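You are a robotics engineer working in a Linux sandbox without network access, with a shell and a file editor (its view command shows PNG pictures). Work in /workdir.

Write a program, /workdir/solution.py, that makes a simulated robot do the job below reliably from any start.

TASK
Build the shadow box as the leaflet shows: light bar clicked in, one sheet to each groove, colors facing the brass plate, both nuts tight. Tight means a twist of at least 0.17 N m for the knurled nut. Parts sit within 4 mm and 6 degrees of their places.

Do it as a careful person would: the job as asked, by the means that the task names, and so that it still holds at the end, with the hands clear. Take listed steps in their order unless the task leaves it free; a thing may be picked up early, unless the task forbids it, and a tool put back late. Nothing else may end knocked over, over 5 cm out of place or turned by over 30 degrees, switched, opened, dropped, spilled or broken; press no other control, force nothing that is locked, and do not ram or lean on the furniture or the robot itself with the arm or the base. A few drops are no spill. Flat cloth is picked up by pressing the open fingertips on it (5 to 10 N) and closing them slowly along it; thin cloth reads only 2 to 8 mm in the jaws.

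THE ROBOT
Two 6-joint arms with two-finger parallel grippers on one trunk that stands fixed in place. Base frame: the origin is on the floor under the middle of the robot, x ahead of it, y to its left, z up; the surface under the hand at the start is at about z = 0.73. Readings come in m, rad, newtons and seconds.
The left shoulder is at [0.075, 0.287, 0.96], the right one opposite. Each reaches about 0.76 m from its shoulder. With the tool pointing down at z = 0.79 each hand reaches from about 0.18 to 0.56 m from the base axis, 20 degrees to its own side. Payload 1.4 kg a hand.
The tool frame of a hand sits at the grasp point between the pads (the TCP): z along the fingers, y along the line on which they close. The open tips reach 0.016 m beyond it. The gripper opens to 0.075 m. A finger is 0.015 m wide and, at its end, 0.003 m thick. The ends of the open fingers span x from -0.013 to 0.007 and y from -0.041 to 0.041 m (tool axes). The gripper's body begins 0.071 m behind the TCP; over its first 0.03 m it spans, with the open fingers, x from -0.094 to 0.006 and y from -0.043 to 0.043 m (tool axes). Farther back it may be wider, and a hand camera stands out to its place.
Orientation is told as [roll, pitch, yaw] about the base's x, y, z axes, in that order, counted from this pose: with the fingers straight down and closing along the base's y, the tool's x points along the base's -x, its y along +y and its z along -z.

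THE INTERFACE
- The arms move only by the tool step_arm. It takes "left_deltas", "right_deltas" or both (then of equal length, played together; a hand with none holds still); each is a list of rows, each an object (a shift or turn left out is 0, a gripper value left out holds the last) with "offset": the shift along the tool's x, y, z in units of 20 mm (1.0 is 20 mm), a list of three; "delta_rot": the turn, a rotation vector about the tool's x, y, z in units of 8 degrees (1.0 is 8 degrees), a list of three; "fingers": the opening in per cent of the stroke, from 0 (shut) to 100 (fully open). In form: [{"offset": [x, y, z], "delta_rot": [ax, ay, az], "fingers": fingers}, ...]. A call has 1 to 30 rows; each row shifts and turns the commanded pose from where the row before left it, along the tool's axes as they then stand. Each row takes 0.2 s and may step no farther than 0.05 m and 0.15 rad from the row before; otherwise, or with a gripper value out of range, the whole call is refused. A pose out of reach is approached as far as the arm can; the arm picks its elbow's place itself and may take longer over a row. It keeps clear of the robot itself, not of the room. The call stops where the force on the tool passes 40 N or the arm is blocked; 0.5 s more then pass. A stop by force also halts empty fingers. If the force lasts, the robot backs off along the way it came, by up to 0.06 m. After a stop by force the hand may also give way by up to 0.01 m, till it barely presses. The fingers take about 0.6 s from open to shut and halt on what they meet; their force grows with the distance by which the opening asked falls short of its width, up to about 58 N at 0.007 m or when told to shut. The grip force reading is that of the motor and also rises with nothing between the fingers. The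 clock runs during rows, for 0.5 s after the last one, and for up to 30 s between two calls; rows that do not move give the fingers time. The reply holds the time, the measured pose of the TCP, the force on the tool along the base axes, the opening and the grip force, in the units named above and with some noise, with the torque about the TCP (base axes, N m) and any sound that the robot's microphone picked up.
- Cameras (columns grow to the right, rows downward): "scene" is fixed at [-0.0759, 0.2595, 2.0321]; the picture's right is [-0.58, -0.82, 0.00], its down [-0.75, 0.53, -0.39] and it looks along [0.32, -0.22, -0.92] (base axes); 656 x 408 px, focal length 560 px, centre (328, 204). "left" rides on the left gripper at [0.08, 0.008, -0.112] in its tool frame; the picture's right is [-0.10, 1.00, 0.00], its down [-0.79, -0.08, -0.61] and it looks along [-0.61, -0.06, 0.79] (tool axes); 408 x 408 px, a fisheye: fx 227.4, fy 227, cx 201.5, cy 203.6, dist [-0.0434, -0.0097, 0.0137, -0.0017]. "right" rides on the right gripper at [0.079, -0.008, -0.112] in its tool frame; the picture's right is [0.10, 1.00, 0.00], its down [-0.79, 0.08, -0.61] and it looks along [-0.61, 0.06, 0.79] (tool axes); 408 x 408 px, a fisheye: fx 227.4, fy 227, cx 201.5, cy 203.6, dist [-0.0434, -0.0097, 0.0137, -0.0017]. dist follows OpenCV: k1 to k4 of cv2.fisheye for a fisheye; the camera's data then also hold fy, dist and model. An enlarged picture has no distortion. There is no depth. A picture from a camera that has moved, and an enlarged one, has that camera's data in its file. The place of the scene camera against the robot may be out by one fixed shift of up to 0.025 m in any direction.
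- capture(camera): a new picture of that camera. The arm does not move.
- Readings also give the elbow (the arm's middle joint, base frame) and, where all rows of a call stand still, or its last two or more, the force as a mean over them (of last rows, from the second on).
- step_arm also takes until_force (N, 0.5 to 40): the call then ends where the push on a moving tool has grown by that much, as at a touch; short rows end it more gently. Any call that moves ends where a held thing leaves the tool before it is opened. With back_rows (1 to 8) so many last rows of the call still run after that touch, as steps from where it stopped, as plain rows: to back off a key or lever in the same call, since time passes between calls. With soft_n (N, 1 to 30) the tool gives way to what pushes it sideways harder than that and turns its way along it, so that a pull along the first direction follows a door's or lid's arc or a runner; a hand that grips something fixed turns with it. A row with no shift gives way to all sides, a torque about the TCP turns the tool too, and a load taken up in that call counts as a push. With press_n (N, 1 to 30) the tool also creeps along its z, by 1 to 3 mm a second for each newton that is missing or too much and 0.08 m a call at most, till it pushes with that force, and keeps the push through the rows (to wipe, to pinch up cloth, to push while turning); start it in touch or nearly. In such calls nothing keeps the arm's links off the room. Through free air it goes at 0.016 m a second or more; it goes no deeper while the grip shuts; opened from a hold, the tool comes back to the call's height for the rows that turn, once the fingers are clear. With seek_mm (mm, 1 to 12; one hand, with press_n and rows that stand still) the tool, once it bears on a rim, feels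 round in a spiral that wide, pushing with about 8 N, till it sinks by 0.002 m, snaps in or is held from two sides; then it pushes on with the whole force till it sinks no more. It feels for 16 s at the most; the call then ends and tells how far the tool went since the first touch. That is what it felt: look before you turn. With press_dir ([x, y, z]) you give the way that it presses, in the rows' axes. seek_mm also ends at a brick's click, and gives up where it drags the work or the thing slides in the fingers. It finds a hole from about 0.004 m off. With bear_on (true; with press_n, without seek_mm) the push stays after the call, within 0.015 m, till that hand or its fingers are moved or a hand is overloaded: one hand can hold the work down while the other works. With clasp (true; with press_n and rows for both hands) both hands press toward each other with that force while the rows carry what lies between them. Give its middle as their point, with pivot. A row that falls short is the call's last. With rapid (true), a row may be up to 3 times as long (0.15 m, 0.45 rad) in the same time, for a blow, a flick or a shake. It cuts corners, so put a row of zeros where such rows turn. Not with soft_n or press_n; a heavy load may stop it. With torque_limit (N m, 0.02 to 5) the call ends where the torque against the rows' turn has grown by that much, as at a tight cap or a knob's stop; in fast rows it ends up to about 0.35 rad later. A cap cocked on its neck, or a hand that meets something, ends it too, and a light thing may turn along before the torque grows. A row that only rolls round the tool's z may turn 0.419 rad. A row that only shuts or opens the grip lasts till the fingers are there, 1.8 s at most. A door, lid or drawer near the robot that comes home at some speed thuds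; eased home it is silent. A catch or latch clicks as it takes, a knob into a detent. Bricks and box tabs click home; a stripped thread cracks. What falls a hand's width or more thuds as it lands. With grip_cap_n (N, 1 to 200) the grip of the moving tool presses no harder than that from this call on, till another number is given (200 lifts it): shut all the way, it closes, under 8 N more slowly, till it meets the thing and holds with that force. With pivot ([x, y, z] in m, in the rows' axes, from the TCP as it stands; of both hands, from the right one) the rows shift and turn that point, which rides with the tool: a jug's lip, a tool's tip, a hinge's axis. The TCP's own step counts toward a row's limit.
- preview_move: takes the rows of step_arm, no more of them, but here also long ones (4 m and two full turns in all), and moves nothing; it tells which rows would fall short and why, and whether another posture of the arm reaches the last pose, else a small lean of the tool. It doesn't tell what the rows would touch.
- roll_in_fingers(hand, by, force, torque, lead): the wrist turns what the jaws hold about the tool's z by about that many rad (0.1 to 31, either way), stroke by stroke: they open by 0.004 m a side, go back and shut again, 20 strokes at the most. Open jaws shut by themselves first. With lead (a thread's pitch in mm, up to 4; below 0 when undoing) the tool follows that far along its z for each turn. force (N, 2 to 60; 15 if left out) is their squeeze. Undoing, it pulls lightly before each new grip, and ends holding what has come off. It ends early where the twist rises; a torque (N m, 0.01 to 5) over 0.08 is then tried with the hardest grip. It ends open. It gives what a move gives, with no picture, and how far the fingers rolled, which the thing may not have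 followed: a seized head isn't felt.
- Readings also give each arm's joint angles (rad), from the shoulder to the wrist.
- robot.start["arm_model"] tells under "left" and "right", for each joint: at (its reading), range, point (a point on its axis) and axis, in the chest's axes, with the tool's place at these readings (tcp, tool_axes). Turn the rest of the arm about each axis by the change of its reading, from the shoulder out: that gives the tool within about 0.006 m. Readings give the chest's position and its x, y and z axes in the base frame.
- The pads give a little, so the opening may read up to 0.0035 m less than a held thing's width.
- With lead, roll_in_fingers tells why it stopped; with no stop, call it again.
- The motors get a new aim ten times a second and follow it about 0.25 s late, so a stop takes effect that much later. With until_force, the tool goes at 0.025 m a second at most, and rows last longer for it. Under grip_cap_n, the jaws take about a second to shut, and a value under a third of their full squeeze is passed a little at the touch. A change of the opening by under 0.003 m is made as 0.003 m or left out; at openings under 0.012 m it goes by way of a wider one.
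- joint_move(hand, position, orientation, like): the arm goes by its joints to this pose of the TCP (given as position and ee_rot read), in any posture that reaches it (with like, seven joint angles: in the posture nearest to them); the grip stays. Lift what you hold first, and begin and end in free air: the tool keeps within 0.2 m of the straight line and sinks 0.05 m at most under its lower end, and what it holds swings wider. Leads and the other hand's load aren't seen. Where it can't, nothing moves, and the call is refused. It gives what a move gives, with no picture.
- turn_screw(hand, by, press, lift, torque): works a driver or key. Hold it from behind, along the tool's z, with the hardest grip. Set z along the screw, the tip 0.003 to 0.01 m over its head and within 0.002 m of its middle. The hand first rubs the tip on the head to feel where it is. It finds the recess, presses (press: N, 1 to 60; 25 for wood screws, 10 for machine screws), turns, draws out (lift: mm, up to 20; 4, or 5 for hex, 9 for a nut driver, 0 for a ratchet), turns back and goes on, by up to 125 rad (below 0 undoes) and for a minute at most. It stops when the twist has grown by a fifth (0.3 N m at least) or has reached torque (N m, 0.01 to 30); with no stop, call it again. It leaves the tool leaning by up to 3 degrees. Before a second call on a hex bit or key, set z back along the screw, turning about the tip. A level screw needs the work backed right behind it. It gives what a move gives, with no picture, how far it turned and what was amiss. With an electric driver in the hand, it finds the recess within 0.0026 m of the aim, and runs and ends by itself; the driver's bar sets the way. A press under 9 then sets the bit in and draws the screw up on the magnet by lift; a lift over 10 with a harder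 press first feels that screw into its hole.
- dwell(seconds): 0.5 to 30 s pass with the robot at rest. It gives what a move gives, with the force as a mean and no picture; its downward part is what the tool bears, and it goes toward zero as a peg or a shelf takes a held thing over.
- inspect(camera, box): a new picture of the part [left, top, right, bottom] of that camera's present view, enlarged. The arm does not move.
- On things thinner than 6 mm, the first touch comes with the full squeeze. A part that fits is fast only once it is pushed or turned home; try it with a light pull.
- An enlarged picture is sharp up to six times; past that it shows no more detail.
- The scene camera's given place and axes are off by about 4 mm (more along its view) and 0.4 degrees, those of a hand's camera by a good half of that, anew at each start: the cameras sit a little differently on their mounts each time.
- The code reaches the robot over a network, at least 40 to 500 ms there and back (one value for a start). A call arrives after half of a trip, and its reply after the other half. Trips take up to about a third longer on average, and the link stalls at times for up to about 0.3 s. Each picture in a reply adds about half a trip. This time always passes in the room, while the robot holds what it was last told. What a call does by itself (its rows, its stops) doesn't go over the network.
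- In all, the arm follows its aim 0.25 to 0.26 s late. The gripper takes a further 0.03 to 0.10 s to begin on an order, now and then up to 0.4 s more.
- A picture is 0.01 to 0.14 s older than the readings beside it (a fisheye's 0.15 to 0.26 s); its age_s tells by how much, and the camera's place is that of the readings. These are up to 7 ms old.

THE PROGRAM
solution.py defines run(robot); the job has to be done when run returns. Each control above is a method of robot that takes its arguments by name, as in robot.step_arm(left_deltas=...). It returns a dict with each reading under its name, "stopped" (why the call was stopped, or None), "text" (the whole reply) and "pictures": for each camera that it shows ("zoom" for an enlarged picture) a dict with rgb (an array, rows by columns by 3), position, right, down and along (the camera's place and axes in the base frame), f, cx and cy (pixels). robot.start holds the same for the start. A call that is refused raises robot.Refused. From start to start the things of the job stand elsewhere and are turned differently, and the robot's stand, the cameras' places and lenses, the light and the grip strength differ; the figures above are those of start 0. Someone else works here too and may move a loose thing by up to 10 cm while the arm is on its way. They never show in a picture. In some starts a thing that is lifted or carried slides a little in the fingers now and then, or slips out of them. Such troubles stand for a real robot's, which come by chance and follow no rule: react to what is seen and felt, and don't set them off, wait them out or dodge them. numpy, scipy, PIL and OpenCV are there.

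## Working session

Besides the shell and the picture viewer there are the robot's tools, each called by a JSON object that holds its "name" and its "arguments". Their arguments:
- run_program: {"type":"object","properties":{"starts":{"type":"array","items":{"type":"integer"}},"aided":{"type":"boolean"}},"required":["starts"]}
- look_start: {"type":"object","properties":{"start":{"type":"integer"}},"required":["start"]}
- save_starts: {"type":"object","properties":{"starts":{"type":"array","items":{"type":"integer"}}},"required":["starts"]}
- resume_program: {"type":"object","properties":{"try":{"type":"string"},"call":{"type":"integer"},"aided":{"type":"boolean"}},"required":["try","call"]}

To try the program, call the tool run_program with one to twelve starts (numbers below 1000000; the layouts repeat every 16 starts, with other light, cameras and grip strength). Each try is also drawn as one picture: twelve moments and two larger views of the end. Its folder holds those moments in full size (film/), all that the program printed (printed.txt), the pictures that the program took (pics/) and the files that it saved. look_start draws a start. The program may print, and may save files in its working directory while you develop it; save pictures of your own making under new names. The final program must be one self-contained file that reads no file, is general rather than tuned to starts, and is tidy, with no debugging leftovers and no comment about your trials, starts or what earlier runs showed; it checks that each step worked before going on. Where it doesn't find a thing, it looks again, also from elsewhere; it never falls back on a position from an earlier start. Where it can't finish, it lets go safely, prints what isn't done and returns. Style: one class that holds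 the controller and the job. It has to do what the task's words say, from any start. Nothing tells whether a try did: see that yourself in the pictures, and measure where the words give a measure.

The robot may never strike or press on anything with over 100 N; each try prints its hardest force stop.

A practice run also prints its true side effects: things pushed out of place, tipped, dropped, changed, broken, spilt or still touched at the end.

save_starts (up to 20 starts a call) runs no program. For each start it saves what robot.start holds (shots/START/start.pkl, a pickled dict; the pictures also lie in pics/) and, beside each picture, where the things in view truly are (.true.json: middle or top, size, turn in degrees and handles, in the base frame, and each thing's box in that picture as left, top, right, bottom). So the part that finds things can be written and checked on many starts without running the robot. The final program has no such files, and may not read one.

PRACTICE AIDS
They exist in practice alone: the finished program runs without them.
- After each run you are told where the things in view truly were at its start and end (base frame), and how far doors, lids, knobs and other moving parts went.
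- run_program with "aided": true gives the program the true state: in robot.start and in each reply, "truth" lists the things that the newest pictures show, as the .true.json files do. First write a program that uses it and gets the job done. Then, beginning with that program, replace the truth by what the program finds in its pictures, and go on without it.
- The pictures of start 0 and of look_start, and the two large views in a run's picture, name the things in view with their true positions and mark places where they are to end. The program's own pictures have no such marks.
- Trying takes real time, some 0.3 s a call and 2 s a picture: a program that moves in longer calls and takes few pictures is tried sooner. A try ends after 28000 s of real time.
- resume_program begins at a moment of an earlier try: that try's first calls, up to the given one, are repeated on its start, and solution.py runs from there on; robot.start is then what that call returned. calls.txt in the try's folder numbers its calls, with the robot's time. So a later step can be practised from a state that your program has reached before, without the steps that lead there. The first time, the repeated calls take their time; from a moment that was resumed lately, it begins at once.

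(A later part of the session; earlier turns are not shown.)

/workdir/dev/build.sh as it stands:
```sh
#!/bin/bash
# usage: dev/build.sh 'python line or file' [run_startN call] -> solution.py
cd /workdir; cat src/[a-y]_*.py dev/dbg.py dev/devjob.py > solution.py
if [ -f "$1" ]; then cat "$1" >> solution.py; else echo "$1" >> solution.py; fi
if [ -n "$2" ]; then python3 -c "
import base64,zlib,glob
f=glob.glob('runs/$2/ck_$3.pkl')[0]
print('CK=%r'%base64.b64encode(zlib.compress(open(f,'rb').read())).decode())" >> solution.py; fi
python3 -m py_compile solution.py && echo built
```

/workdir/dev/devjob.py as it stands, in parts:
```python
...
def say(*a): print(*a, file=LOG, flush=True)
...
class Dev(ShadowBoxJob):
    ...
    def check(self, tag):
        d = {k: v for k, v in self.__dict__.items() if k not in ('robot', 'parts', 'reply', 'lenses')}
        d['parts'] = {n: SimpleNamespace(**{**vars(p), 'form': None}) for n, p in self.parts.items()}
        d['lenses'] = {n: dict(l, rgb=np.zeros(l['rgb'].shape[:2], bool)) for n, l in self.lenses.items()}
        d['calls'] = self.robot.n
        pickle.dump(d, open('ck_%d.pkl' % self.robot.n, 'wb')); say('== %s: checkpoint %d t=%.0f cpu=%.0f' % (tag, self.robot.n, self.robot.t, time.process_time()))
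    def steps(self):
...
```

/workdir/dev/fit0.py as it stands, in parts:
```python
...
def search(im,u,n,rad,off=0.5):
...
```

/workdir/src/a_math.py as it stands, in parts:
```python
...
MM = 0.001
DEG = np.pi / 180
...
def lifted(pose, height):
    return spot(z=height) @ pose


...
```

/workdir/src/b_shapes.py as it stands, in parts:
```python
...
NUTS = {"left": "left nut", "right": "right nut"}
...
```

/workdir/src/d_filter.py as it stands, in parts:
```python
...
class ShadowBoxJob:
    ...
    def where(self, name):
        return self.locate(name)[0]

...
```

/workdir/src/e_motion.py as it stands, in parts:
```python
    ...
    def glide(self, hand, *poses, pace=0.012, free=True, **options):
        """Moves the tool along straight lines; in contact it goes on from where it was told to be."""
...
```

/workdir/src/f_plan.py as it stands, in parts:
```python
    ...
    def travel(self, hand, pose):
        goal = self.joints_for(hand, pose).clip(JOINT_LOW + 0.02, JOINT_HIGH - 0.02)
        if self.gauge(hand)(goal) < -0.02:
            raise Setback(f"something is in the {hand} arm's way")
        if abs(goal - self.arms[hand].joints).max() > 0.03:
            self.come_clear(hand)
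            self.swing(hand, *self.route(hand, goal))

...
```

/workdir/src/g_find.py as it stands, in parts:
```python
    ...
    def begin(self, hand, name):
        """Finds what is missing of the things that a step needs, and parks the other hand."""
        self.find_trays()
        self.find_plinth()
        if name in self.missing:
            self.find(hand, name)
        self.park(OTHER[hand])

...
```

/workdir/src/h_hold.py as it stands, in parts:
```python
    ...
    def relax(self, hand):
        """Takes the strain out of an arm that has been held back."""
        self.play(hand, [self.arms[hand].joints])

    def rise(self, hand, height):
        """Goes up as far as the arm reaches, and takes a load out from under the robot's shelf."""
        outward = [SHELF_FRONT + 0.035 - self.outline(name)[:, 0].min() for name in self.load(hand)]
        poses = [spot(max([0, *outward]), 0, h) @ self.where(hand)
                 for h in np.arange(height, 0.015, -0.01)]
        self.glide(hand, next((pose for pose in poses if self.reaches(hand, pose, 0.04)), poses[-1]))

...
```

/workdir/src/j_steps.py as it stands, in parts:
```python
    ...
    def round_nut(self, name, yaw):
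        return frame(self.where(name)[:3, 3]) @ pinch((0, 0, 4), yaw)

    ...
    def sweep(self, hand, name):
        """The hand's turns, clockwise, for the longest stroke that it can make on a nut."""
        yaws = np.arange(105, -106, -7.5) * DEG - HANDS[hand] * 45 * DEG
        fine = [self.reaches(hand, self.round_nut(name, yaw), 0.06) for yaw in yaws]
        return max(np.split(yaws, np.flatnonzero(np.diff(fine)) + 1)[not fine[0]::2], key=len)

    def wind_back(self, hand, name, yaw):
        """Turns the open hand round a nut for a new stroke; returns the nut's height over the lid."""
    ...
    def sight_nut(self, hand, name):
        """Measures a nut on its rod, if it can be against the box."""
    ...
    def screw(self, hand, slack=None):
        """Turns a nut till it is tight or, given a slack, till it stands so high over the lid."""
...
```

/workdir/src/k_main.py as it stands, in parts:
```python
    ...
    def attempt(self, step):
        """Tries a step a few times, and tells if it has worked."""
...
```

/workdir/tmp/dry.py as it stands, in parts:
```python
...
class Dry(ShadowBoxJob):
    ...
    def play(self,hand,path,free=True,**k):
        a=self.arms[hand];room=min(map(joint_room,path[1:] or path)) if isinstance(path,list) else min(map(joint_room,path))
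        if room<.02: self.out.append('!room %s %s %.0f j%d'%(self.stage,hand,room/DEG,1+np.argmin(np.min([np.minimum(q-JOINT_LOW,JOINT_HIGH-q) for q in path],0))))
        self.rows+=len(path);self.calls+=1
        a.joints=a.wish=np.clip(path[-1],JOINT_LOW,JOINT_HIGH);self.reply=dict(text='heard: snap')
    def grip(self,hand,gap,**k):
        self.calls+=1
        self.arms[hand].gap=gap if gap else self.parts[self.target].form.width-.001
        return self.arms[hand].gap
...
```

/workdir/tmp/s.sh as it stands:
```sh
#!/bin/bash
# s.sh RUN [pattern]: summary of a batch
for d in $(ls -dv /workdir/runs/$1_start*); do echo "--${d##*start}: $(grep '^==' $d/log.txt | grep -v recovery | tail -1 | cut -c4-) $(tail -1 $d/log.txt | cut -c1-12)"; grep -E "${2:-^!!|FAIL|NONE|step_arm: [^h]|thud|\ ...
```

{"name": "run_program", "arguments": {"starts": [17,18,19], "aided": true}}

```text
start 17: the program ran to its end; ended at 1803 s after 812 calls; force stops 0; side effects: none; picture: runs/037_start17/film.png
truly, at the start (base frame, m): shadow box plinth middle [0.403, -0.03, 0.813], turned 25.0 degrees; grooved side middle [0.332, 0.209, 0.801], turned -87.0 degrees; grooved side middle [0.482, 0.217, 0.801], turned -87.0 degrees; rabbit paper-cut middle [0.402, 0.346, 0.791], turned -87.0 degrees; cat paper-cut middle [0.526, 0.353, 0.791], turned -87.0 degrees; squirrel paper-cut middle [0.278, 0.339, 0.791], turned -87.0 degrees; fir paper-cut middle [0.464, 0.349, 0.791], turned -87.0 degrees; moon paper-cut middle [0.339, 0.343, 0.791], turned -87.0 degrees; front pane middle [0.487, -0.3, 0.791], turned -90.0 degrees; back board middle [0.537, -0.3, 0.791], turned -90.0 degrees; shadow box lid middle [0.327, -0.3, 0.753], turned -90.0 degrees;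 light bar middle [0.434, -0.3, 0.744], turned -90.0 degrees; knurled nut middle [0.473, -0.186, 0.742], turned -141.0 degrees; knurled nut middle [0.434, -0.401, 0.742], turned 90.0 degrees; paper-cut tray middle [0.402, 0.308, 0.742], turned -87.0 degrees; woodwork tray middle [0.41, -0.3, 0.742], turned -90.0 degrees
truly, at the end (base frame, m): shadow box plinth middle [0.284, 0.001, 0.813], turned -90.0 degrees; grooved side middle [0.284, 0.079, 0.805], turned -90.0 degrees; grooved side middle [0.283, -0.077, 0.805], turned 90.0 degrees; rabbit paper-cut middle [0.256, 0.001, 0.813], turned -90.0 degrees; cat paper-cut middle [0.269, 0.0, 0.813], turned -90.0 degrees; squirrel paper-cut middle [0.283, 0.002, 0.813], turned -90.0 degrees; fir paper-cut middle [0.298, 0.0, 0.813], turned -90.0 degrees; moon paper-cut middle [0.311, 0.003, 0.813], turned -90.0 degrees; front pane middle [0.242, 0.003, 0.813], turned -90.0 degrees; shadow box lid middle [0.283, 0.001, 0.889], turned 90.0 degrees; knurled nut middle [0.284, 0.1, 0.89], turned 138.0 degrees; knurled nut middle [0.284, -0.098, 0.89], turned 134.0 degrees; paper-cut tray middle [0.402, 0.308, 0.742], turned -87.0 degrees; woodwork tray middle [0.41, -0.3, 0.742], turned -90.0 degrees
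The shadow box is built.

start 18: the program ran to its end; ended at 1543 s after 827 calls; force stops 0; side effects: none; picture: runs/037_start18/film.png
truly, at the start (base frame, m): shadow box plinth middle [0.332, -0.071, 0.813], turned -37.0 degrees; grooved side middle [0.285, 0.145, 0.801], turned -90.0 degrees; grooved side middle [0.435, 0.145, 0.801], turned -90.0 degrees; rabbit paper-cut middle [0.362, 0.278, 0.791], turned -90.0 degrees; cat paper-cut middle [0.486, 0.278, 0.791], turned -90.0 degrees; squirrel paper-cut middle [0.238, 0.278, 0.791], turned -90.0 degrees; fir paper-cut middle [0.424, 0.278, 0.791], turned -90.0 degrees; moon paper-cut middle [0.299, 0.278, 0.791], turned -90.0 degrees; front pane middle [0.431, -0.354, 0.791], turned -89.0 degrees; back board middle [0.481, -0.353, 0.791], turned -89.0 degrees; shadow box lid middle [0.272, -0.356, 0.753], turned -89.0 degrees; light bar middle [0.379, -0.355, 0.744], turned -89.0 degrees; knurled nut middle [0.44, -0.239, 0.742], turned 106.0 degrees; knurled nut middle [0.373, -0.256, 0.742], turned -40.0 degrees; woodwork tray middle [0.355, -0.355, 0.742], turned -89.0 degrees; paper-cut tray middle [0.36, 0.24, 0.742], turned -90.0 degrees
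truly, at the end (base frame, m): shadow box plinth middle [0.289, -0.033, 0.813], turned -92.0 degrees; grooved side middle [0.291, 0.045, 0.805], turned -92.0 degrees; grooved side middle [0.287, -0.111, 0.805], turned 88.0 degrees; rabbit paper-cut middle [0.262, -0.032, 0.813], turned -92.0 degrees; cat paper-cut middle [0.275, -0.032, 0.813], turned -92.0 degrees; squirrel paper-cut middle [0.289, -0.034, 0.813], turned -92.0 degrees; fir paper-cut middle [0.303, -0.033, 0.813], turned -92.0 degrees; moon paper-cut middle [0.317, -0.035, 0.813], turned -92.0 degrees; front pane middle [0.246, -0.032, 0.813], turned -92.0 degrees; shadow box lid middle [0.289, -0.034, 0.889], turned -92.0 degrees; knurled nut middle [0.292, 0.066, 0.89], turned 127.0 degrees; knurled nut middle [0.286, -0.132, 0.89], turned -74.0 degrees; woodwork tray middle [0.355, -0.355, 0.742], turned -89.0 degrees; paper-cut tray middle [0.36, 0.24, 0.742], turned -90.0 degrees
The shadow box is built.

start 19: the program ran to its end; ended at 1812 s after 873 calls; force stops 0; side effects: none; picture: runs/037_start19/film.png
truly, at the start (base frame, m): shadow box plinth middle [0.367, -0.042, 0.813], turned 25.0 degrees; grooved side middle [0.335, 0.145, 0.801], turned -90.0 degrees; grooved side middle [0.485, 0.145, 0.801], turned -90.0 degrees; rabbit paper-cut middle [0.412, 0.278, 0.791], turned -90.0 degrees; cat paper-cut middle [0.536, 0.278, 0.791], turned -90.0 degrees; squirrel paper-cut middle [0.288, 0.278, 0.791], turned -90.0 degrees; fir paper-cut middle [0.474, 0.278, 0.791], turned -90.0 degrees; moon paper-cut middle [0.349, 0.278, 0.791], turned -90.0 degrees; front pane middle [0.489, -0.35, 0.791], turned -90.0 degrees; back board middle [0.539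, -0.35, 0.791], turned -90.0 degrees; shadow box lid middle [0.327, -0.35, 0.753], turned -90.0 degrees; light bar middle [0.434, -0.35, 0.744], turned -90.0 degrees; knurled nut middle [0.503, -0.236, 0.742], turned -97.0 degrees; knurled nut middle [0.434, -0.451, 0.742], turned 90.0 degrees; paper-cut tray middle [0.41, 0.24, 0.742], turned -90.0 degrees; woodwork tray middle [0.41, -0.35, 0.742], turned -90.0 degrees
truly, at the end (base frame, m): shadow box plinth middle [0.285, -0.033, 0.813], turned -90.0 degrees; grooved side middle [0.285, 0.045, 0.805], turned -90.0 degrees; grooved side middle [0.286, -0.111, 0.805], turned 90.0 degrees; rabbit paper-cut middle [0.257, -0.035, 0.813], turned -90.0 degrees; cat paper-cut middle [0.272, -0.033, 0.813], turned -90.0 degrees; squirrel paper-cut middle [0.285, -0.034, 0.813], turned -90.0 degrees; fir paper-cut middle [0.299, -0.034, 0.813], turned -90.0 degrees; moon paper-cut middle [0.313, -0.032, 0.813], turned -90.0 degrees; front pane middle [0.244, -0.031, 0.813], turned -90.0 degrees; shadow box lid middle [0.285, -0.034, 0.889], turned 90.0 degrees; knurled nut middle [0.285, 0.066, 0.89], turned 82.0 degrees; knurled nut middle [0.286, -0.132, 0.89], turned 164.0 degrees; woodwork tray middle [0.41, -0.35, 0.742], turned -90.0 degrees; paper-cut tray middle [0.41, 0.24, 0.742], turned -90.0 degrees
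Setback: the lid is not in its place.
The shadow box is built.
```

```bash
cd /workdir; N=14 tmp/s.sh 037; for s in 17 18 19; do echo "-- $s"; grep '^==' runs/037_start$s/log.txt | sed 's/== //; s/: checkpoint//; s/ cpu=.*//' | awk '{printf "%s %s; ", $(NF-2), $NF}'; echo; done
```

```text
--17: put the trays back: checkpoint 812 t=1802 cpu=88 end t=1802
 #462 step_arm: left hand out of reach, approached as far as the arm can: row 19 (row 19: the arm would meet the robot's body; sho
 #741 step_arm: stopped in row 17 (left hand): the torque grew by the amount asked
 #788 step_arm: stopped in row 11 (right hand): the torque grew by the amount asked
 #804 step_arm: stopped in row 3 (left hand): the torque grew by the amount asked
--18: put the trays back: checkpoint 827 t=1542 cpu=81 end t=1542
 #737 step_arm: stopped in row 15 (left hand): the torque grew by the amount asked
 #766 step_arm: stopped in row 15 (right hand): the torque grew by the amount asked
 #791 step_arm: stopped in row 3 (left hand): the torque grew by the amount asked
 #819 step_arm: stopped in row 4 (left hand): the torque grew by the amount asked
--19: put the trays back: checkpoint 873 t=1811 cpu=105 end t=1811
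 see[103] right q0.46/0.45/0.38/0.41/0.27/0.36/0.10/0.15/0.11/0.15/0.12/0.15 n1108 s3.2 FAIL moon [-0. 0. 0.] [0. 0. -0.]; plinth 
!! lid: the lid is not in its place @fit_lid>leave>confirm
 #760 step_arm: stopped in row 20 (left hand): the torque grew by the amount asked
 #789 step_arm: stopped in row 3 (left hand): the torque grew by the amount asked
 see[209] right q0.47/0.48/0.48 n366 s0.9 FAIL right nut [0. 0. 0.] [-0. -0. 0.]; plinth [0. 0. -0.] [0. 0. -0.] 0.59/51 0.52/154 
 see[210] right q0.48/0.49/0.11 n346 s1.1 FAIL right nut [0. 0. 0.] [0. -0. -0.]; plinth [0. 0. 0.] [0. -0. 0.] 0.64/51 0.53/149 0
 #849 step_arm: stopped in row 11 (right hand): the torque grew by the amount asked
 #865 step_arm: stopped in row 3 (left hand): the torque grew by the amount asked
-- 17
parts t=124; plinth t=225; bar t=288; side t=403; side t=484; apart t=503; board t=569; moon t=641; fir t=712; squirrel t=780; cat t=850; rabbit t=917; pane t=983; lid t=1060; nut t=1100; nut t=1306; nut t=1388; nut t=1672; nut t=1763; nut t=1795; back t=1802; 
-- 18
parts t=94; plinth t=132; bar t=202; side t=300; side t=384; apart t=399; board t=454; moon t=516; fir t=575; squirrel t=631; cat t=687; rabbit t=743; pane t=807; lid t=865; nut t=898; nut t=1099; nut t=1177; nut t=1412; nut t=1477; nut t=1536; back t=1542; 
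-- 19
parts t=110; plinth t=196; bar t=250; side t=368; side t=445; apart t=463; board t=545; moon t=617; fir t=677; squirrel t=741; cat t=802; rabbit t=865; pane t=946; () t=1005; lid t=1067; nut t=1104; nut t=1252; nut t=1330; nut t=1638; nut t=1773; nut t=1804; back t=1811; 
```

View /workdir/runs/037_start19/film.png

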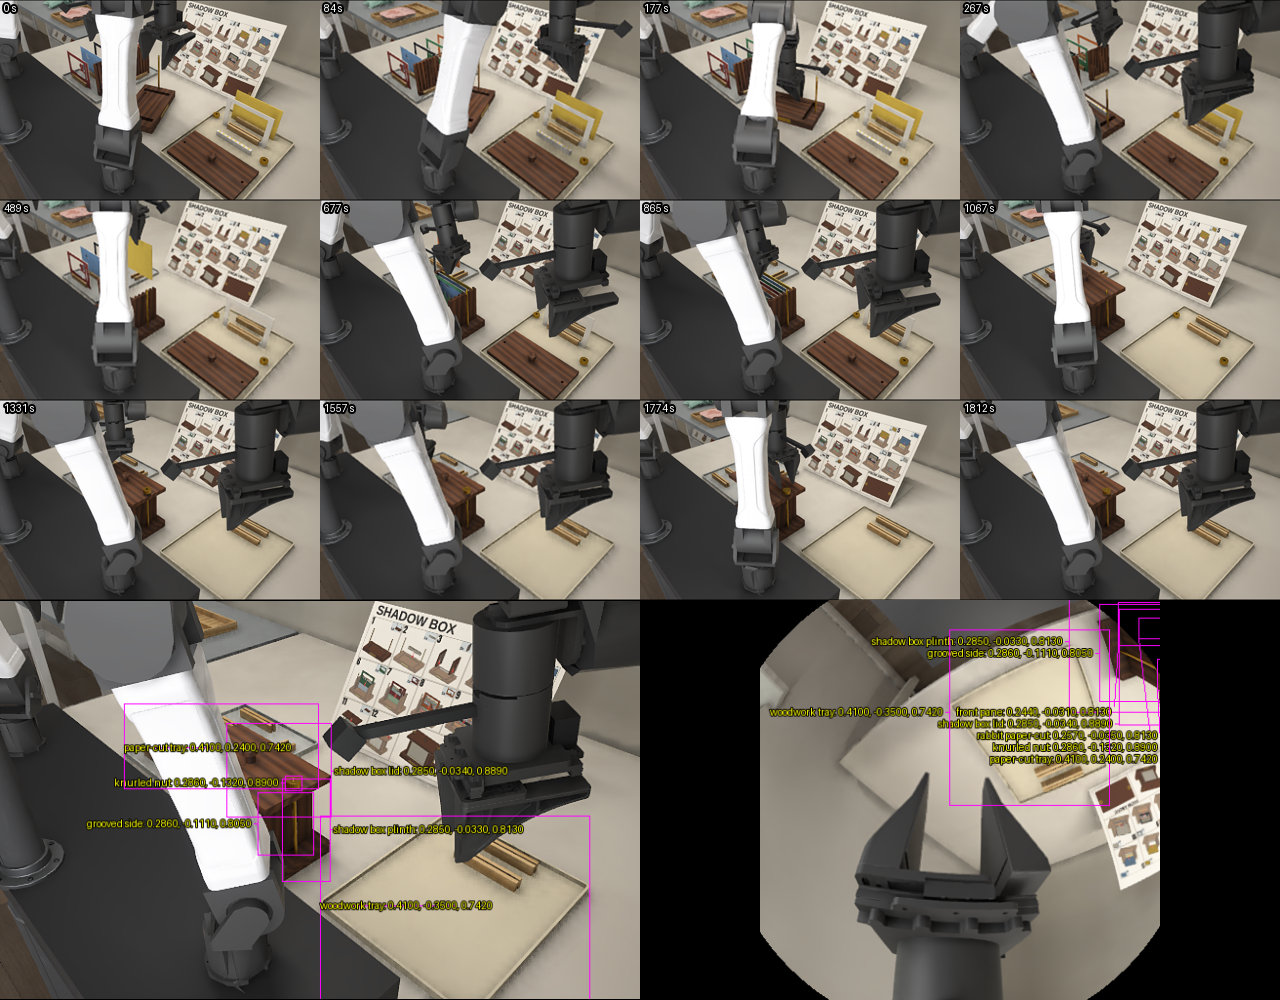

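```bash
cd /workdir && ls -l --time-style=full-iso runs/037_start1[789]/{solution.py,log.txt,film.png} | awk '{print $7,$9}'; python3 - <<'E'
import re
for s in (17,18,19):
    L=open(f'runs/037_start{s}/log.txt').read().split('\n');out=[];on=False
    for l in L:
        if 'torque grew' in l: on=True;out.append('\n'+l.split()[0]+':')
        elif on and l.startswith(' move'): out.append(re.search(r'Tz (\S+)',l)[1].replace('0.','.'))
        elif on and l.startswith(' stroke'): on=False;out.append(l[7:].replace('0.8','.8'))
    print(s,' '.join(out))
    print([l.strip() for l in L if 'truth' in l and 'light bar' in l][-1:])
E
grep -n -B16 -A22 '^!! lid' runs/037_start19/log.txt | cut -d- -f2- | sed 's/  */ /g; s/\[ /[/g' | cut -c1-170
```

```text
00:00:00.000000000 runs/037_start17/film.png
10:15:09.929960699 runs/037_start17/log.txt
09:39:01.916864787 runs/037_start17/solution.py
00:00:00.000000000 runs/037_start18/film.png
10:12:05.051678154 runs/037_start18/log.txt
09:39:01.529124639 runs/037_start18/solution.py
00:00:00.000000000 runs/037_start19/film.png
10:16:32.861039536 runs/037_start19/log.txt
09:39:01.878388939 runs/037_start19/solution.py
17 
#741: -.05 .17 .20 .30 .31 .28 .24 .23 .17 .17 .10 .13 .24 .27 .32 .35 -.01  left nut 210 tight True h 0.0 [(.889, 90.0), (.89, 139.0), (.891, -103.0)] 
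#788: .03 .35 .54 .11  right nut 210 tight True h .8 [(.889, 90.0), (.89, 139.0), (.89, 134.0)] 
#804: .01 .42 .45 .04  left nut 210 tight True h 0.2 [(.889, 90.0), (.89, 138.0), (.89, 134.0)]
['truth#154 light bar [318   4 762  91   1]']
18 
#737: -.05 .21 .24 .30 .30 .35 .38 .04  left nut 210 tight True h 0.2 [(.889, -92.0), (.89, 174.0), (.891, -105.0)] 
#766: -.05 .16 .27 .25 .27 .26 .27 .25 .33 .31 .34 .35 .00  right nut 210 tight True h 1.0 [(.889, -92.0), (.89, 174.0), (.89, -74.0)] 
#791: -.14 .27 .32 .16 .12 .12 .12 .20 .06 .12 .07 .10 .09 .13 .17 .13 .13 .12 .14 .13 .15 -.03  left nut 210 tight False h 0.2 [(.889, -92.0), (.89, 127.0), (.89, -74.0)] 
#819: -.08 .21 .48 .01  left nut 210 tight True h 0.3 [(.889, -92.0), (.89, 127.0), (.89, -74.0)]
['truth#119 light bar [320 -34 763  88   0]']
19 
#760: -.06 .17 .24 .20 .20 .22 .21 .27 .22 .27 .30 .27 .29 .31 .28 .32 .29 .25 .25 .17 .18 -.01  left nut 210 tight False h 0.5 [(.89, 90.0), (.89, 87.0), (.892, -13.0)] 
#789: -.14 .10 .19 .21 .09 .11 .19 .27 .30 .34 .33 .00  left nut 210 tight True h 0.4 [(.89, 90.0), (.89, 82.0), (.892, -13.0)] 
#849: .01 .36 .49 .12  right nut 210 tight True h -0.2 [(.889, 90.0), (.89, 82.0), (.89, 164.0)] 
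#865: -.16 .32 .40 -.05  left nut 210 tight True h .8 [(.889, 90.0), (.89, 82.0), (.89, 164.0)]
['truth#138 light bar [322 -32 763  90   1]']
 off lid [-1.6 0.8 4.3] [0.29 0.28 0.12]
 move#506 right rows 3 at [284 -37 913] lag [0.7 1.3 3.9 0.4 -0.2 0.1] F [0.8 0.9 6. ] Tz 0.01 gap 22.7
 off lid [-1.5 0.8 3.9] [0.23 0.4 0.07]
 see[165] left q0.65/0.64/0.66/0.42/0.65/0.47/0.06/0.21/0.05/0.22/0.04/0.09 n596 s1.0 lid [1.5 0.2 0.7] [0.01 -3.45 0.21]; plinth [-0.7 -0. 0.1] [0.04 0. 0.09] 0.70/243 0
 rel [0.7 1.2 4.5] [0.19 -3.06 0.19]
 see[166] right q0.51/0.83 n228 s1.4 lid [-0.3 -0. -0.2] [-0. 0.05 -0.02]; plinth [-0.4 1.8 0.1] [0.13 0.08 0.22] 0.86/204 0.61/24 0.00/0 0.00/0
 rel [0.6 -0.4 4.2] [0.05 -3.08 -0.05]
 off lid [0.6 -0.4 4.2] [0.05 -3.08 -0.05]
 move#509 right rows 1 at [282 -38 914] lag [0.4 -1. 0.9 -0.1 -0.1 -0.1] F [0.6 -0.6 -1.2] Tz 0.02 gap 22.7
 grip right 34.0 -> 33.8 (0 N)
 move#511 right rows 8 at [283 -39 955] lag [0.6 -0.4 1. -0.2 0.1 -0.1] F [-0.3 -0.6 -1.6] Tz -0.03 gap 33.8
 see[167] left q0.31/0.31/0.66/0.30 n639 s1.9 lid [0.6 1.3 4.6] [0.11 -3.08 0.26]; plinth [0. 0.4 0. ] [0.11 -0.05 0.08] 0.73/270 0.57/242 0.64/79 0.73/48
 rel [0.8 1.2 4.6] [0. -3.03 0.18]
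 see[168] right q0.57/0.60/0.55/0.61 n223 s0.4 lid [1. -0.2 0.1] [-0.02 -0.1 -0.43]; plinth [1.1 -0.2 0.2] [-0.01 -0.09 -0.41] 0.86/204 0.25/19 0.00/0 0.00/0
 rel [0.8 1.2 4.6] [0.02 -3.04 0.15]
 off lid [0.8 1.2 4.6] [0.02 -3.04 0.15]
773:!! lid: the lid is not in its place @fit_lid>leave>confirm
== before recovery (): checkpoint 514 t=1005 cpu=82
 move#515 left rows 1 at [177 126 1020] lag [0.4 0.3 -0.1 0. -0.1 0.3] F [0.9 0.3 0.4] Tz -0.02 gap 74.7
 move#516 right rows 1 at [283 -38 955] lag [-0. 0.5 0.1 0.1 -0.1 -0. ] F [0.5 1. 0.1] Tz 0.02 gap 33.8
 move#517 left rows 21 at [211 439 1019] lag [1.2 -0.1 -0.9 -0.1 -0.2 0.1] F [0.4 -1.2 -1. ] Tz 0.03 gap 74.7
 grip right 36.0 -> 36.8 (0 N)
 move#519 right rows 3 at [283 -39 947] lag [-0. -0.5 0.6 0.1 0.2 0.1] F [-1.9 -3. -0.9] Tz 0.01 gap 36.8
 see[169] right q0.85 n177 s0.6 lid [-0.1 -1.4 -0.3] [-0.03 -0.08 0.24] 
 move#521 right rows 6 at [281 -38 934] lag [-0.5 -0. 0.4 -0.2 -0.1 0.1] F [1.1 0.2 0.9] Tz 0.04 gap 36.8
 see[170] right q0.86 n173 s0.6 lid [-0.6 -0. -0.1] [-0.03 0.02 -0.06] 
 move#523 right rows 7 at [282 -38 912] lag [0.5 -0.6 0.5 -0.1 -0.1 0.1] F [0.4 0.7 1.1] Tz 0.01 gap 36.8
 grip right 0.0 -> 22.7 (56 N)
 move#525 right rows 1 at [282 -38 910] lag [0.2 -0.1 0.4 -0. 0. -0. ] F [0.7 1.1 0.4] Tz -0.02 gap 22.7
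 truth#526 shadow box lid [287 -30 937 90 3]
 move#526 right rows 9 at [284 -38 955] lag [1.5 0.2 -5.8 -0.4 0.2 -0.1] F [0. -0.5 -3.4] Tz -0.01 gap 22.7
 truth#527 shadow box lid [284 -30 947 90 0]
 move#527 right rows 3 at [282 -39 965] lag [-0.1 0.8 -3.1 0. 0.1 -0. ] F [1.1 1.5 -2.1] Tz 0.03 gap 22.7
 grip left 75.0 -> 74.7 (0 N)
 move#529 left rows 21 at [176 127 1024] lag [-0.4 0.6 2.3 -0.1 0.2 0.1] F [0.3 -0.6 0. ] Tz 0.03 gap 74.7
 watch left True -60
 see[171] left q0.69/0.69/0.69/0.46 n560 s1.0 lid [0.5 -1.4 0.2] [-0.2 -0.3 0.12]; plinth [1.6 0. 0.7] [0.01 -0.14 -0.07] 0.84/241 0.61/92 0.58/142 0.55/85
 rel [-1.1 -1.7 58.5] [-0.36 -0.14 0.16]
 see[172] right q0.78 n197 s1.2 lid [0.5 -0.2 0.3] [-0.09 0.15 -0.1 ]; plinth [0. -0.5 0.3] [-0.08 0.13 -0.1 ] 0.79/197 0.00/0 0.00/0 0.00/0
```

```bash
cd /workdir && cat > dev/e18.py <<'E'
def tr(j, name):
    p = j.where(name)[:3, 3]
    ns = [t for t in j.robot.truth if 'nut' in t['name'] and np.linalg.norm(np.array(t['centre'])[:2] - p[:2]) < .05]
    ls = [t for t in j.robot.truth if 'lid' in t['name']]
    return (int(ns[0]['yaw']) if ns else 999), (int(ls[0]['yaw']), ls[0]['tilt'], ls[0]['centre'][2]) if ls else None
def probe(j, hand, n, push, step=3):
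    name = NUTS[hand]; j.begin(hand, name); yaws = j.sweep(hand, name); y0 = yaws[0] if step > 0 else yaws[6]
    if np.linalg.norm((j.where(hand) - j.round_nut(name, 0))[:3, 3]) > 8 * MM:
        j.grip(hand, 38 * MM); j.travel(hand, lifted(j.round_nut(name, yaws[0]), 0.025)); j.sight_nut(hand, name)
    j.wind_back(hand, name, y0); j.grip(hand, 0)
    j.play(hand, [j.arms[hand].wish] * 3, free=False, push=-push * Z)
    a0, l0 = tr(j, name); out = []
    for k in range(1, n + 1):
        j.glide(hand, j.round_nut(name, y0 - k * step * DEG), pace=.05, free=False, push=-push * Z)
        a, l = tr(j, name); out.append('%d/%d' % (round(100 * j.reply[hand + '_torque'][2]), (a0 - a + 180) % 360 - 180) + ('' if l == l0 else str(l).replace(' ', ''))); 
        if l and l0 and abs(l[0] - first[0]) % 360 > 5 and abs(l[0] - first[0]) % 360 < 355: break
        l0 = l
    j.dw = j.robot.dwell(seconds=3); out.append('| after 3 s %d' % round(100 * j.dw[hand + '_torque'][2]))
    say('PROBE', hand, 'push', push, 'step', step, 'from', a0, ':', *out)
    j.relax(hand); j.grip(hand, 38 * MM)
def body(j):
    global first
    steps = dict(j.steps())
    for t in ['find the parts', 'turn the plinth', 'set in the right side', 'set in the left side', 'put on the lid', 'start the right nut', 'run down the right nut', 'start the left nut']:
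        assert j.attempt(steps[t])
    j.screw('left', 2 * MM); j.check('both near')
    first = tr(j, 'left nut')[1]
    def snug(hand):
        name = NUTS[hand]; j.twist = lambda *a: True; j.screw(hand); say('PROBE snug', hand, tr(j, name))
    snug('left'); probe(j, 'left', 25, 10); probe(j, 'left', 15, 10); j.rise('left', .03); j.check('left')
    snug('right'); probe(j, 'right', 25, 10); probe(j, 'right', 15, 10); j.rise('right', .03); j.check('right')
    probe(j, 'left', 20, 10); probe(j, 'left', 15, 20); j.rise('left', .03)
    probe(j, 'right', 20, 10); probe(j, 'right', 15, 20); probe(j, 'right', 15, 10, -3); j.rise('right', .03)
    probe(j, 'left', 15, 10, -3)
E
dev/build.sh dev/e18.py
```

```text
built
```

{"name": "run_program", "arguments": {"starts": [20,21,22], "aided": true}}

```text
start 20: the program crashed; ended at 978 s after 531 calls; force stops 0; side effects: none; picture: runs/038_start20/film.png
truly, at the start (base frame, m): shadow box plinth middle [0.405, 0.001, 0.813], turned 42.0 degrees; grooved side middle [0.385, 0.195, 0.801], turned -90.0 degrees; grooved side middle [0.535, 0.195, 0.801], turned -90.0 degrees; rabbit paper-cut middle [0.462, 0.328, 0.791], turned -90.0 degrees; cat paper-cut middle [0.586, 0.328, 0.791], turned -90.0 degrees; squirrel paper-cut middle [0.338, 0.328, 0.791], turned -90.0 degrees; fir paper-cut middle [0.524, 0.328, 0.791], turned -90.0 degrees; moon paper-cut middle [0.399, 0.328, 0.791], turned -90.0 degrees; front pane middle [0.536, -0.3, 0.791], turned -90.0 degrees; back board middle [0.586, -0.3, 0.791], turned -90.0 degrees; shadow box lid middle [0.377, -0.3, 0.753], turned -90.0 degrees; light bar middle [0.484, -0.3, 0.744], turned -90.0 degrees; knurled nut middle [0.499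, -0.186, 0.742], turned -105.0 degrees; knurled nut middle [0.484, -0.401, 0.742], turned 90.0 degrees; paper-cut tray middle [0.46, 0.29, 0.742], turned -90.0 degrees; woodwork tray middle [0.46, -0.3, 0.742], turned -90.0 degrees
truly, at the end (base frame, m): shadow box plinth middle [0.328, -0.001, 0.813], turned -90.0 degrees; grooved side middle [0.328, 0.078, 0.805], turned -90.0 degrees; grooved side middle [0.327, -0.079, 0.805], turned 90.0 degrees; rabbit paper-cut middle [0.462, 0.328, 0.791], turned -90.0 degrees; cat paper-cut middle [0.586, 0.328, 0.791], turned -90.0 degrees; squirrel paper-cut middle [0.338, 0.328, 0.791], turned -90.0 degrees; fir paper-cut middle [0.524, 0.328, 0.791], turned -90.0 degrees; moon paper-cut middle [0.399, 0.328, 0.791], turned -90.0 degrees; front pane middle [0.536, -0.3, 0.791], turned -90.0 degrees; back board middle [0.586, -0.3, 0.791], turned -90.0 degrees; shadow box lid middle [0.328, 0.0, 0.889], turned -90.0 degrees; light bar middle [0.484, -0.3, 0.744], turned -90.0 degrees; knurled nut middle [0.329, 0.098, 0.89], turned 115.0 degrees; knurled nut middle [0.327, -0.1, 0.891], turned -15.0 degrees; paper-cut tray middle [0.46, 0.29, 0.742], turned -90.0 degrees; woodwork tray middle [0.46, -0.3, 0.742], turned -90.0 degrees
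Setback: the right nut is not where it was.
AttributeError: Can't get local object 'body.<locals>.snug.<locals>.<lambda>'
Traceback (most recent call last):
  File "solution.py", line 1931, in run
    try: body(j)
         ~~~~^^^
  File "solution.py", line 1963, in body
    snug('left'); probe(j, 'left', 25, 10); probe(j, 'left', 15, 10); j.rise('left', .03); j.check('left')
                                                                                           ~~~~~~~^^^^^^^^
  File "solution.py", line 1862, in check
    pickle.dump(d, open('ck_%d.pkl' % self.robot.n, 'wb')); say('== %s: checkpoint %d t=%.0f cpu=%.0f' % (tag, self.robot.n, self.robot.t, time.process_time()))
    ~~~~~~~~~~~^^^^^^^^^^^^^^^^^^^^^^^^^^^^^^^^^^^^^^^^^^^
AttributeError: Can't get local object 'body.<locals>.snug.<locals>.<lambda>'

During handling of the above exception, another exception occurred:

Traceback (most recent call last):
  File "solution.py", line 1932, in run
    except Exception: tb = traceback.format_exc().split('\n'); say('!! ERROR', ' '.join([l.split()[-1] for l in tb if 'File' in l] + tb[-2:])); print(tb[-2]); j.check('fail')
                                                                                                                                                               ~~~~~~~^^^^^^^^
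  File "solution.py", line 1862, in check
    pickle.dump(d, open('ck_%d.pkl' % self.robot.n, 'wb')); say('== %s: checkpoint %d t=%.0f cpu=%.0f' % (tag, self.robot.n, self.robot.t, time.process_time()))
    ~~~~~~~~~~~^^^^^^^^^^^^^^^^^^^^^^^^^^^^^^^^^^^^^^^^^^^
AttributeError: Can't get local object 'body.<locals>.snug.<locals>.<lambda>'

start 21: the program crashed; ended at 1086 s after 482 calls; force stops 0; side effects: none; picture: runs/038_start21/film.png
truly, at the start (base frame, m): shadow box plinth middle [0.32, -0.131, 0.813], turned -32.0 degrees; grooved side middle [0.285, 0.095, 0.801], turned -90.0 degrees; grooved side middle [0.435, 0.095, 0.801], turned -90.0 degrees; rabbit paper-cut middle [0.362, 0.228, 0.791], turned -90.0 degrees; cat paper-cut middle [0.486, 0.228, 0.791], turned -90.0 degrees; squirrel paper-cut middle [0.238, 0.228, 0.791], turned -90.0 degrees; fir paper-cut middle [0.424, 0.228, 0.791], turned -90.0 degrees; moon paper-cut middle [0.299, 0.228, 0.791], turned -90.0 degrees; front pane middle [0.436, -0.4, 0.791], turned -90.0 degrees; back board middle [0.486, -0.4, 0.791], turned -90.0 degrees; shadow box lid middle [0.277, -0.4, 0.753], turned -90.0 degrees; light bar middle [0.384, -0.4, 0.744], turned -90.0 degrees; knurled nut middle [0.384, -0.299, 0.742], turned 90.0 degrees; knurled nut middle [0.375, -0.514, 0.742], turned 14.0 degrees; woodwork tray middle [0.36, -0.4, 0.742], turned -90.0 degrees; paper-cut tray middle [0.36, 0.19, 0.742], turned -90.0 degrees
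truly, at the end (base frame, m): shadow box plinth middle [0.28, -0.086, 0.813], turned -90.0 degrees; grooved side middle [0.28, -0.008, 0.805], turned -90.0 degrees; grooved side middle [0.28, -0.164, 0.805], turned 90.0 degrees; rabbit paper-cut middle [0.362, 0.228, 0.791], turned -90.0 degrees; cat paper-cut middle [0.486, 0.228, 0.791], turned -90.0 degrees; squirrel paper-cut middle [0.238, 0.228, 0.791], turned -90.0 degrees; fir paper-cut middle [0.424, 0.228, 0.791], turned -90.0 degrees; moon paper-cut middle [0.299, 0.228, 0.791], turned -90.0 degrees; front pane middle [0.438, -0.4, 0.791], turned -90.0 degrees; back board middle [0.488, -0.4, 0.791], turned -90.0 degrees; shadow box lid middle [0.28, -0.085, 0.89], turned 90.0 degrees; light bar middle [0.384, -0.4, 0.744], turned -90.0 degrees; knurled nut middle [0.281, 0.013, 0.89], turned -97.0 degrees; knurled nut middle [0.279, -0.185, 0.894], turned 33.0 degrees; paper-cut tray middle [0.36, 0.19, 0.742], turned -90.0 degrees; woodwork tray middle [0.36, -0.4, 0.742], turned -90.0 degrees
AttributeError: Can't get local object 'body.<locals>.snug.<locals>.<lambda>'
Traceback (most recent call last):
  File "solution.py", line 1931, in run
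    try: body(j)
         ~~~~^^^
  File "solution.py", line 1963, in body
    snug('left'); probe(j, 'left', 25, 10); probe(j, 'left', 15, 10); j.rise('left', .03); j.check('left')
                                                                                           ~~~~~~~^^^^^^^^
  File "solution.py", line 1862, in check
    pickle.dump(d, open('ck_%d.pkl' % self.robot.n, 'wb')); say('== %s: checkpoint %d t=%.0f cpu=%.0f' % (tag, self.robot.n, self.robot.t, time.process_time()))
    ~~~~~~~~~~~^^^^^^^^^^^^^^^^^^^^^^^^^^^^^^^^^^^^^^^^^^^
AttributeError: Can't get local object 'body.<locals>.snug.<locals>.<lambda>'

During handling of the above exception, another exception occurred:

Traceback (most recent call last):
  File "solution.py", line 1932, in run
    except Exception: tb = traceback.format_exc().split('\n'); say('!! ERROR', ' '.join([l.split()[-1] for l in tb if 'File' in l] + tb[-2:])); print(tb[-2]); j.check('fail')
                                                                                                                                                               ~~~~~~~^^^^^^^^
  File "solution.py", line 1862, in check
    pickle.dump(d, open('ck_%d.pkl' % self.robot.n, 'wb')); say('== %s: checkpoint %d t=%.0f cpu=%.0f' % (tag, self.robot.n, self.robot.t, time.process_time()))
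    ~~~~~~~~~~~^^^^^^^^^^^^^^^^^^^^^^^^^^^^^^^^^^^^^^^^^^^
AttributeError: Can't get local object 'body.<locals>.snug.<locals>.<lambda>'

start 22: the program crashed; ended at 1111 s after 549 calls; force stops 0; side effects: none; picture: runs/038_start22/film.png
truly, at the start (base frame, m): shadow box plinth middle [0.401, 0.011, 0.813], turned -28.0 degrees; grooved side middle [0.335, 0.195, 0.801], turned -90.0 degrees; grooved side middle [0.485, 0.195, 0.801], turned -90.0 degrees; rabbit paper-cut middle [0.412, 0.328, 0.791], turned -90.0 degrees; cat paper-cut middle [0.536, 0.328, 0.791], turned -90.0 degrees; squirrel paper-cut middle [0.288, 0.328, 0.791], turned -90.0 degrees; fir paper-cut middle [0.474, 0.328, 0.791], turned -90.0 degrees; moon paper-cut middle [0.349, 0.328, 0.791], turned -90.0 degrees; front pane middle [0.487, -0.3, 0.791], turned -89.0 degrees; back board middle [0.537, -0.299, 0.791], turned -89.0 degrees; shadow box lid middle [0.324, -0.304, 0.753], turned -89.0 degrees; light bar middle [0.431, -0.302, 0.744], turned -89.0 degrees; knurled nut middle [0.469, -0.193, 0.742], turned -141.0 degrees; knurled nut middle [0.433, -0.403, 0.742], turned 91.0 degrees; woodwork tray middle [0.407, -0.302, 0.742], turned -89.0 degrees; paper-cut tray middle [0.41, 0.29, 0.742], turned -90.0 degrees
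truly, at the end (base frame, m): shadow box plinth middle [0.3, -0.002, 0.813], turned -90.0 degrees; grooved side middle [0.3, 0.076, 0.805], turned -90.0 degrees; grooved side middle [0.299, -0.08, 0.805], turned 90.0 degrees; rabbit paper-cut middle [0.412, 0.328, 0.791], turned -90.0 degrees; cat paper-cut middle [0.536, 0.328, 0.791], turned -90.0 degrees; squirrel paper-cut middle [0.288, 0.328, 0.791], turned -90.0 degrees; fir paper-cut middle [0.474, 0.328, 0.791], turned -90.0 degrees; moon paper-cut middle [0.349, 0.328, 0.791], turned -90.0 degrees; front pane middle [0.487, -0.3, 0.791], turned -89.0 degrees; back board middle [0.537, -0.299, 0.791], turned -89.0 degrees; shadow box lid middle [0.3, -0.002, 0.889], turned 90.0 degrees; light bar middle [0.431, -0.302, 0.744], turned -89.0 degrees; knurled nut middle [0.3, 0.097, 0.89], turned 136.0 degrees; knurled nut middle [0.299, -0.101, 0.891], turned 135.0 degrees; paper-cut tray middle [0.41, 0.29, 0.742], turned -90.0 degrees; woodwork tray middle [0.407, -0.302, 0.742], turned -89.0 degrees
AttributeError: Can't get local object 'body.<locals>.snug.<locals>.<lambda>'
Traceback (most recent call last):
  File "solution.py", line 1931, in run
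    try: body(j)
         ~~~~^^^
  File "solution.py", line 1963, in body
    snug('left'); probe(j, 'left', 25, 10); probe(j, 'left', 15, 10); j.rise('left', .03); j.check('left')
                                                                                           ~~~~~~~^^^^^^^^
  File "solution.py", line 1862, in check
    pickle.dump(d, open('ck_%d.pkl' % self.robot.n, 'wb')); say('== %s: checkpoint %d t=%.0f cpu=%.0f' % (tag, self.robot.n, self.robot.t, time.process_time()))
    ~~~~~~~~~~~^^^^^^^^^^^^^^^^^^^^^^^^^^^^^^^^^^^^^^^^^^^
AttributeError: Can't get local object 'body.<locals>.snug.<locals>.<lambda>'

During handling of the above exception, another exception occurred:

Traceback (most recent call last):
  File "solution.py", line 1932, in run
    except Exception: tb = traceback.format_exc().split('\n'); say('!! ERROR', ' '.join([l.split()[-1] for l in tb if 'File' in l] + tb[-2:])); print(tb[-2]); j.check('fail')
                                                                                                                                                               ~~~~~~~^^^^^^^^
  File "solution.py", line 1862, in check
    pickle.dump(d, open('ck_%d.pkl' % self.robot.n, 'wb')); say('== %s: checkpoint %d t=%.0f cpu=%.0f' % (tag, self.robot.n, self.robot.t, time.process_time()))
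    ~~~~~~~~~~~^^^^^^^^^^^^^^^^^^^^^^^^^^^^^^^^^^^^^^^^^^^
AttributeError: Can't get local object 'body.<locals>.snug.<locals>.<lambda>'
```

```bash
cd /workdir; for s in 20 21 22; do echo "-- $s"; grep -E '^PROBE|^!!|both near|heard' runs/038_start$s/log.txt | cut -c1-420; done; grep -B14 -A12 '^!! right nut' runs/038_start20/log.txt | sed 's/  */ /g; s/\[ /[/g' | cut -c1-150; grep -E "stroke right|truth.*nut" runs/038_start21/log.txt | cut -c1-110
```

```text
-- 20
!! right nut: the right nut is not where it was @start_nut>take_nut>take>take_hold
== both near: checkpoint 433 t=821 cpu=49
PROBE snug left (145, (-90, 0, 0.889))
PROBE left push 10 step 3 from 145 : 24/2 25/4 21/5 23/6 30/7 21/8 13/8 9/8 21/9 14/9 23/10 29/11 31/13 36/15 36/17 39/18 33/19 34/20 27/21 31/22 20/22 14/22 12/22 20/22 25/23 | after 3 s 20
PROBE left push 10 step 3 from 122 : 20/0 18/0 16/0 29/0 24/1 33/2 33/2 39/4 34/5 36/6 35/6 28/7 29/7 22/7 17/8 | after 3 s 15
!! ERROR run body check AttributeError: Can't get local object 'body.<locals>.snug.<locals>.<lambda>' 
-- 21
== both near: checkpoint 366 t=837 cpu=45
PROBE snug left (-34, (90, 1, 0.89))
PROBE left push 10 step 3 from -34 : 12/1 13/4 15/7 18/9 19/12 20/15 24/17 22/18 19/20 21/21 17/21 13/22 14/22 17/22 23/23 8/26 7/30 5/33 7/36 11/38 8/42 11/45 10/48 6/51 8/54 | after 3 s 7
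PROBE left push 10 step 3 from -88 : 25/0 20/0 9/0 17/0 24/0 28/1 44/2 38/4 37/5 41/7 39/8 34/9 24/10 13/10 10/10 | after 3 s 1
!! ERROR run body check AttributeError: Can't get local object 'body.<locals>.snug.<locals>.<lambda>' 
-- 22
== both near: checkpoint 460 t=964 cpu=58
PROBE snug left (167, (90, 0, 0.889))
PROBE left push 10 step 3 from 167 : 17/1 14/3 24/6 22/8 32/11 35/13 37/15 35/16 31/17 28/18 33/18 29/19 23/19 15/19 16/19 19/19 27/20 33/20 43/21 45/22 44/23 41/24 38/25 30/25 25/25 | after 3 s 19
PROBE left push 10 step 3 from 142 : 31/0 39/1 36/1 31/2 30/2 18/2 14/2 14/2 21/2 36/3 37/3 43/4 46/4 42/5 35/5 | after 3 s 25
!! ERROR run body check AttributeError: Can't get local object 'body.<locals>.snug.<locals>.<lambda>' 
 move#200 right rows 1 at [352 0 909] lag [0.7 -0.5 0.7 0.3 0. -0.2] F [1.9 1.8 -2.4] Tz -0.02 gap 22.8
 grip right 34.0 -> 33.8 (0 N)
 move#202 right rows 8 at [354 1 949] lag [1.7 0.3 0.1 0.2 -0.3 -0.1] F [-0.3 -0.5 -2. ] Tz -0.03 gap 33.8
 see[73] left q0.72/0.72/0.74/0.72 n857 s0.9 lid [-0.2 0.3 0.5] [0.05 0.01 0.07]; plinth [-0.2 -0.1 0.2] [0.01 0. 0.08] 0.75/251 0.76/317 0.63/80 0.84
 rel [0.1 0.4 0.3] [0.04 0. -0.01]
 see[74] right q0.76 n202 s2.4 lid [1. 0.7 0.4] [0.11 -0.07 -0.26]; plinth [1. 0.8 0.5] [0.09 -0.03 -0.19] 0.77/192 0.47/10 0.00/0 0.00/0
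 rel [0.2 0.5 0.2] [0.06 -0.04 -0.07]
 off lid [0.2 0.5 0.2] [0.06 -0.04 -0.07]
 move#205 left rows 21 at [211 438 1021] lag [0.9 -2. 1.3 -0.3 -0.1 0.1] F [-1.2 -1.3 -0.8] Tz 0.08 gap 75.0
== put on the lid: checkpoint 206 t=344 cpu=33
 grip right 32.0 -> 33.8 (0 N)
 truth#208 knurled nut [535 -397 742 82 0]
 move#208 right rows 24 at [511 -399 788] lag [-1.5 -0.1 -0.9 -0.2 0.3 -0.3] F [-3.1 1.6 -0.1] Tz -0.04 gap 33.8
 see[75] right q0.08/0.08 n169 s2.5 FAIL right nut [0. 0. 0.] [-0. 0. -0.] 
!! right nut: the right nut is not where it was @start_nut>take_nut>take>take_hold
 ?? model off: light bar [-27. -3. 0.] cat [43. -6. 0.] lid [-25. -1. 1.] back board [21. -5. 0.] left side [-24. -1. 1.] right side [-27. -1. 1.] pli
== before recovery ('right nut',): checkpoint 210 t=352 cpu=34
 move#211 left rows 1 at [211 438 1022] lag [0. 0. 0. 0. 0. 0.] F [-0.3 -1. -0.8] Tz 0.01 gap 75.0
 move#212 right rows 1 at [512 -398 788] lag [0.9 0.4 -0.1 0. -0.4 -0. ] F [1.9 -0.6 0.3] Tz -0.02 gap 33.8
 grip right 0.0 -> 0.0 (41 N)
 move#214 right rows 14 at [512 -398 893] lag [0.3 0.2 -5. 0.2 0.7 -0. ] F [-5.3 0.8 -1. ] Tz 0.01 gap 0.0
 move#215 right rows 26 at [462 -322 962] lag [2. 0.4 1.9 0.4 -0.7 -0.3] F [1.1 0.5 0.3] Tz -0.02 gap 0.0
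 pick[77] right wood tray at [486. -299. 730.] -89 0.68 0.68 0.58 0.55 0.51 0.48 0.53 0.39 0.26 ev 182/35
 grip right 0.0 -> 0.0 (40 N)
 move#227 right rows 6 at [478 -414 962] lag [-3. 0.8 2.1 -0.1 0.1 0.1] F [-2.2 0. -1.3] Tz -0.04 gap 0.0
 pick[88] right right nut at [562. -397. 735.] -44 0.03 0.77 ev 38/38
 grip right 32.0 -> 32.0 (0 N)
   truth#0 knurled nut [ 375 -514  742   14    0]
   truth#228 knurled nut [ 376 -515  782   14    0]
   truth#229 knurled nut [ 281 -185  939  150    1]
   truth#231 knurled nut [ 279 -185  914  150    1]
   truth#233 knurled nut [ 280 -185  908  150    1]
   truth#234 knurled nut [ 279 -186  896  150    0]
 stroke right nut 210 tight False h 5.4 [(0.889, 90.0), (0.742, 90.0), (0.895, -59.0)]
 stroke right nut 210 tight False h 4.9 [(0.889, 90.0), (0.742, 90.0), (0.895, 92.0)]
 stroke right nut 210 tight False h 4.4 [(0.889, 90.0), (0.742, 90.0), (0.894, -118.0)]
 stroke right nut 210 tight False h 3.8 [(0.889, 90.0), (0.742, 90.0), (0.893, 33.0)]
   truth#289 knurled nut [ 381 -299  779   90    1]
   truth#290 knurled nut [240 -89 924  90   1]
   truth#292 knurled nut [239 -86 896  90   1]
   truth#293 knurled nut [239 -86 890  89   1]
   truth#307 knurled nut [281  11 938  44   0]
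   truth#309 knurled nut [282  14 913  44   0]
   truth#312 knurled nut [281  12 898  44   1]
   truth#374 knurled nut [ 280   13  892 -135    0]
```

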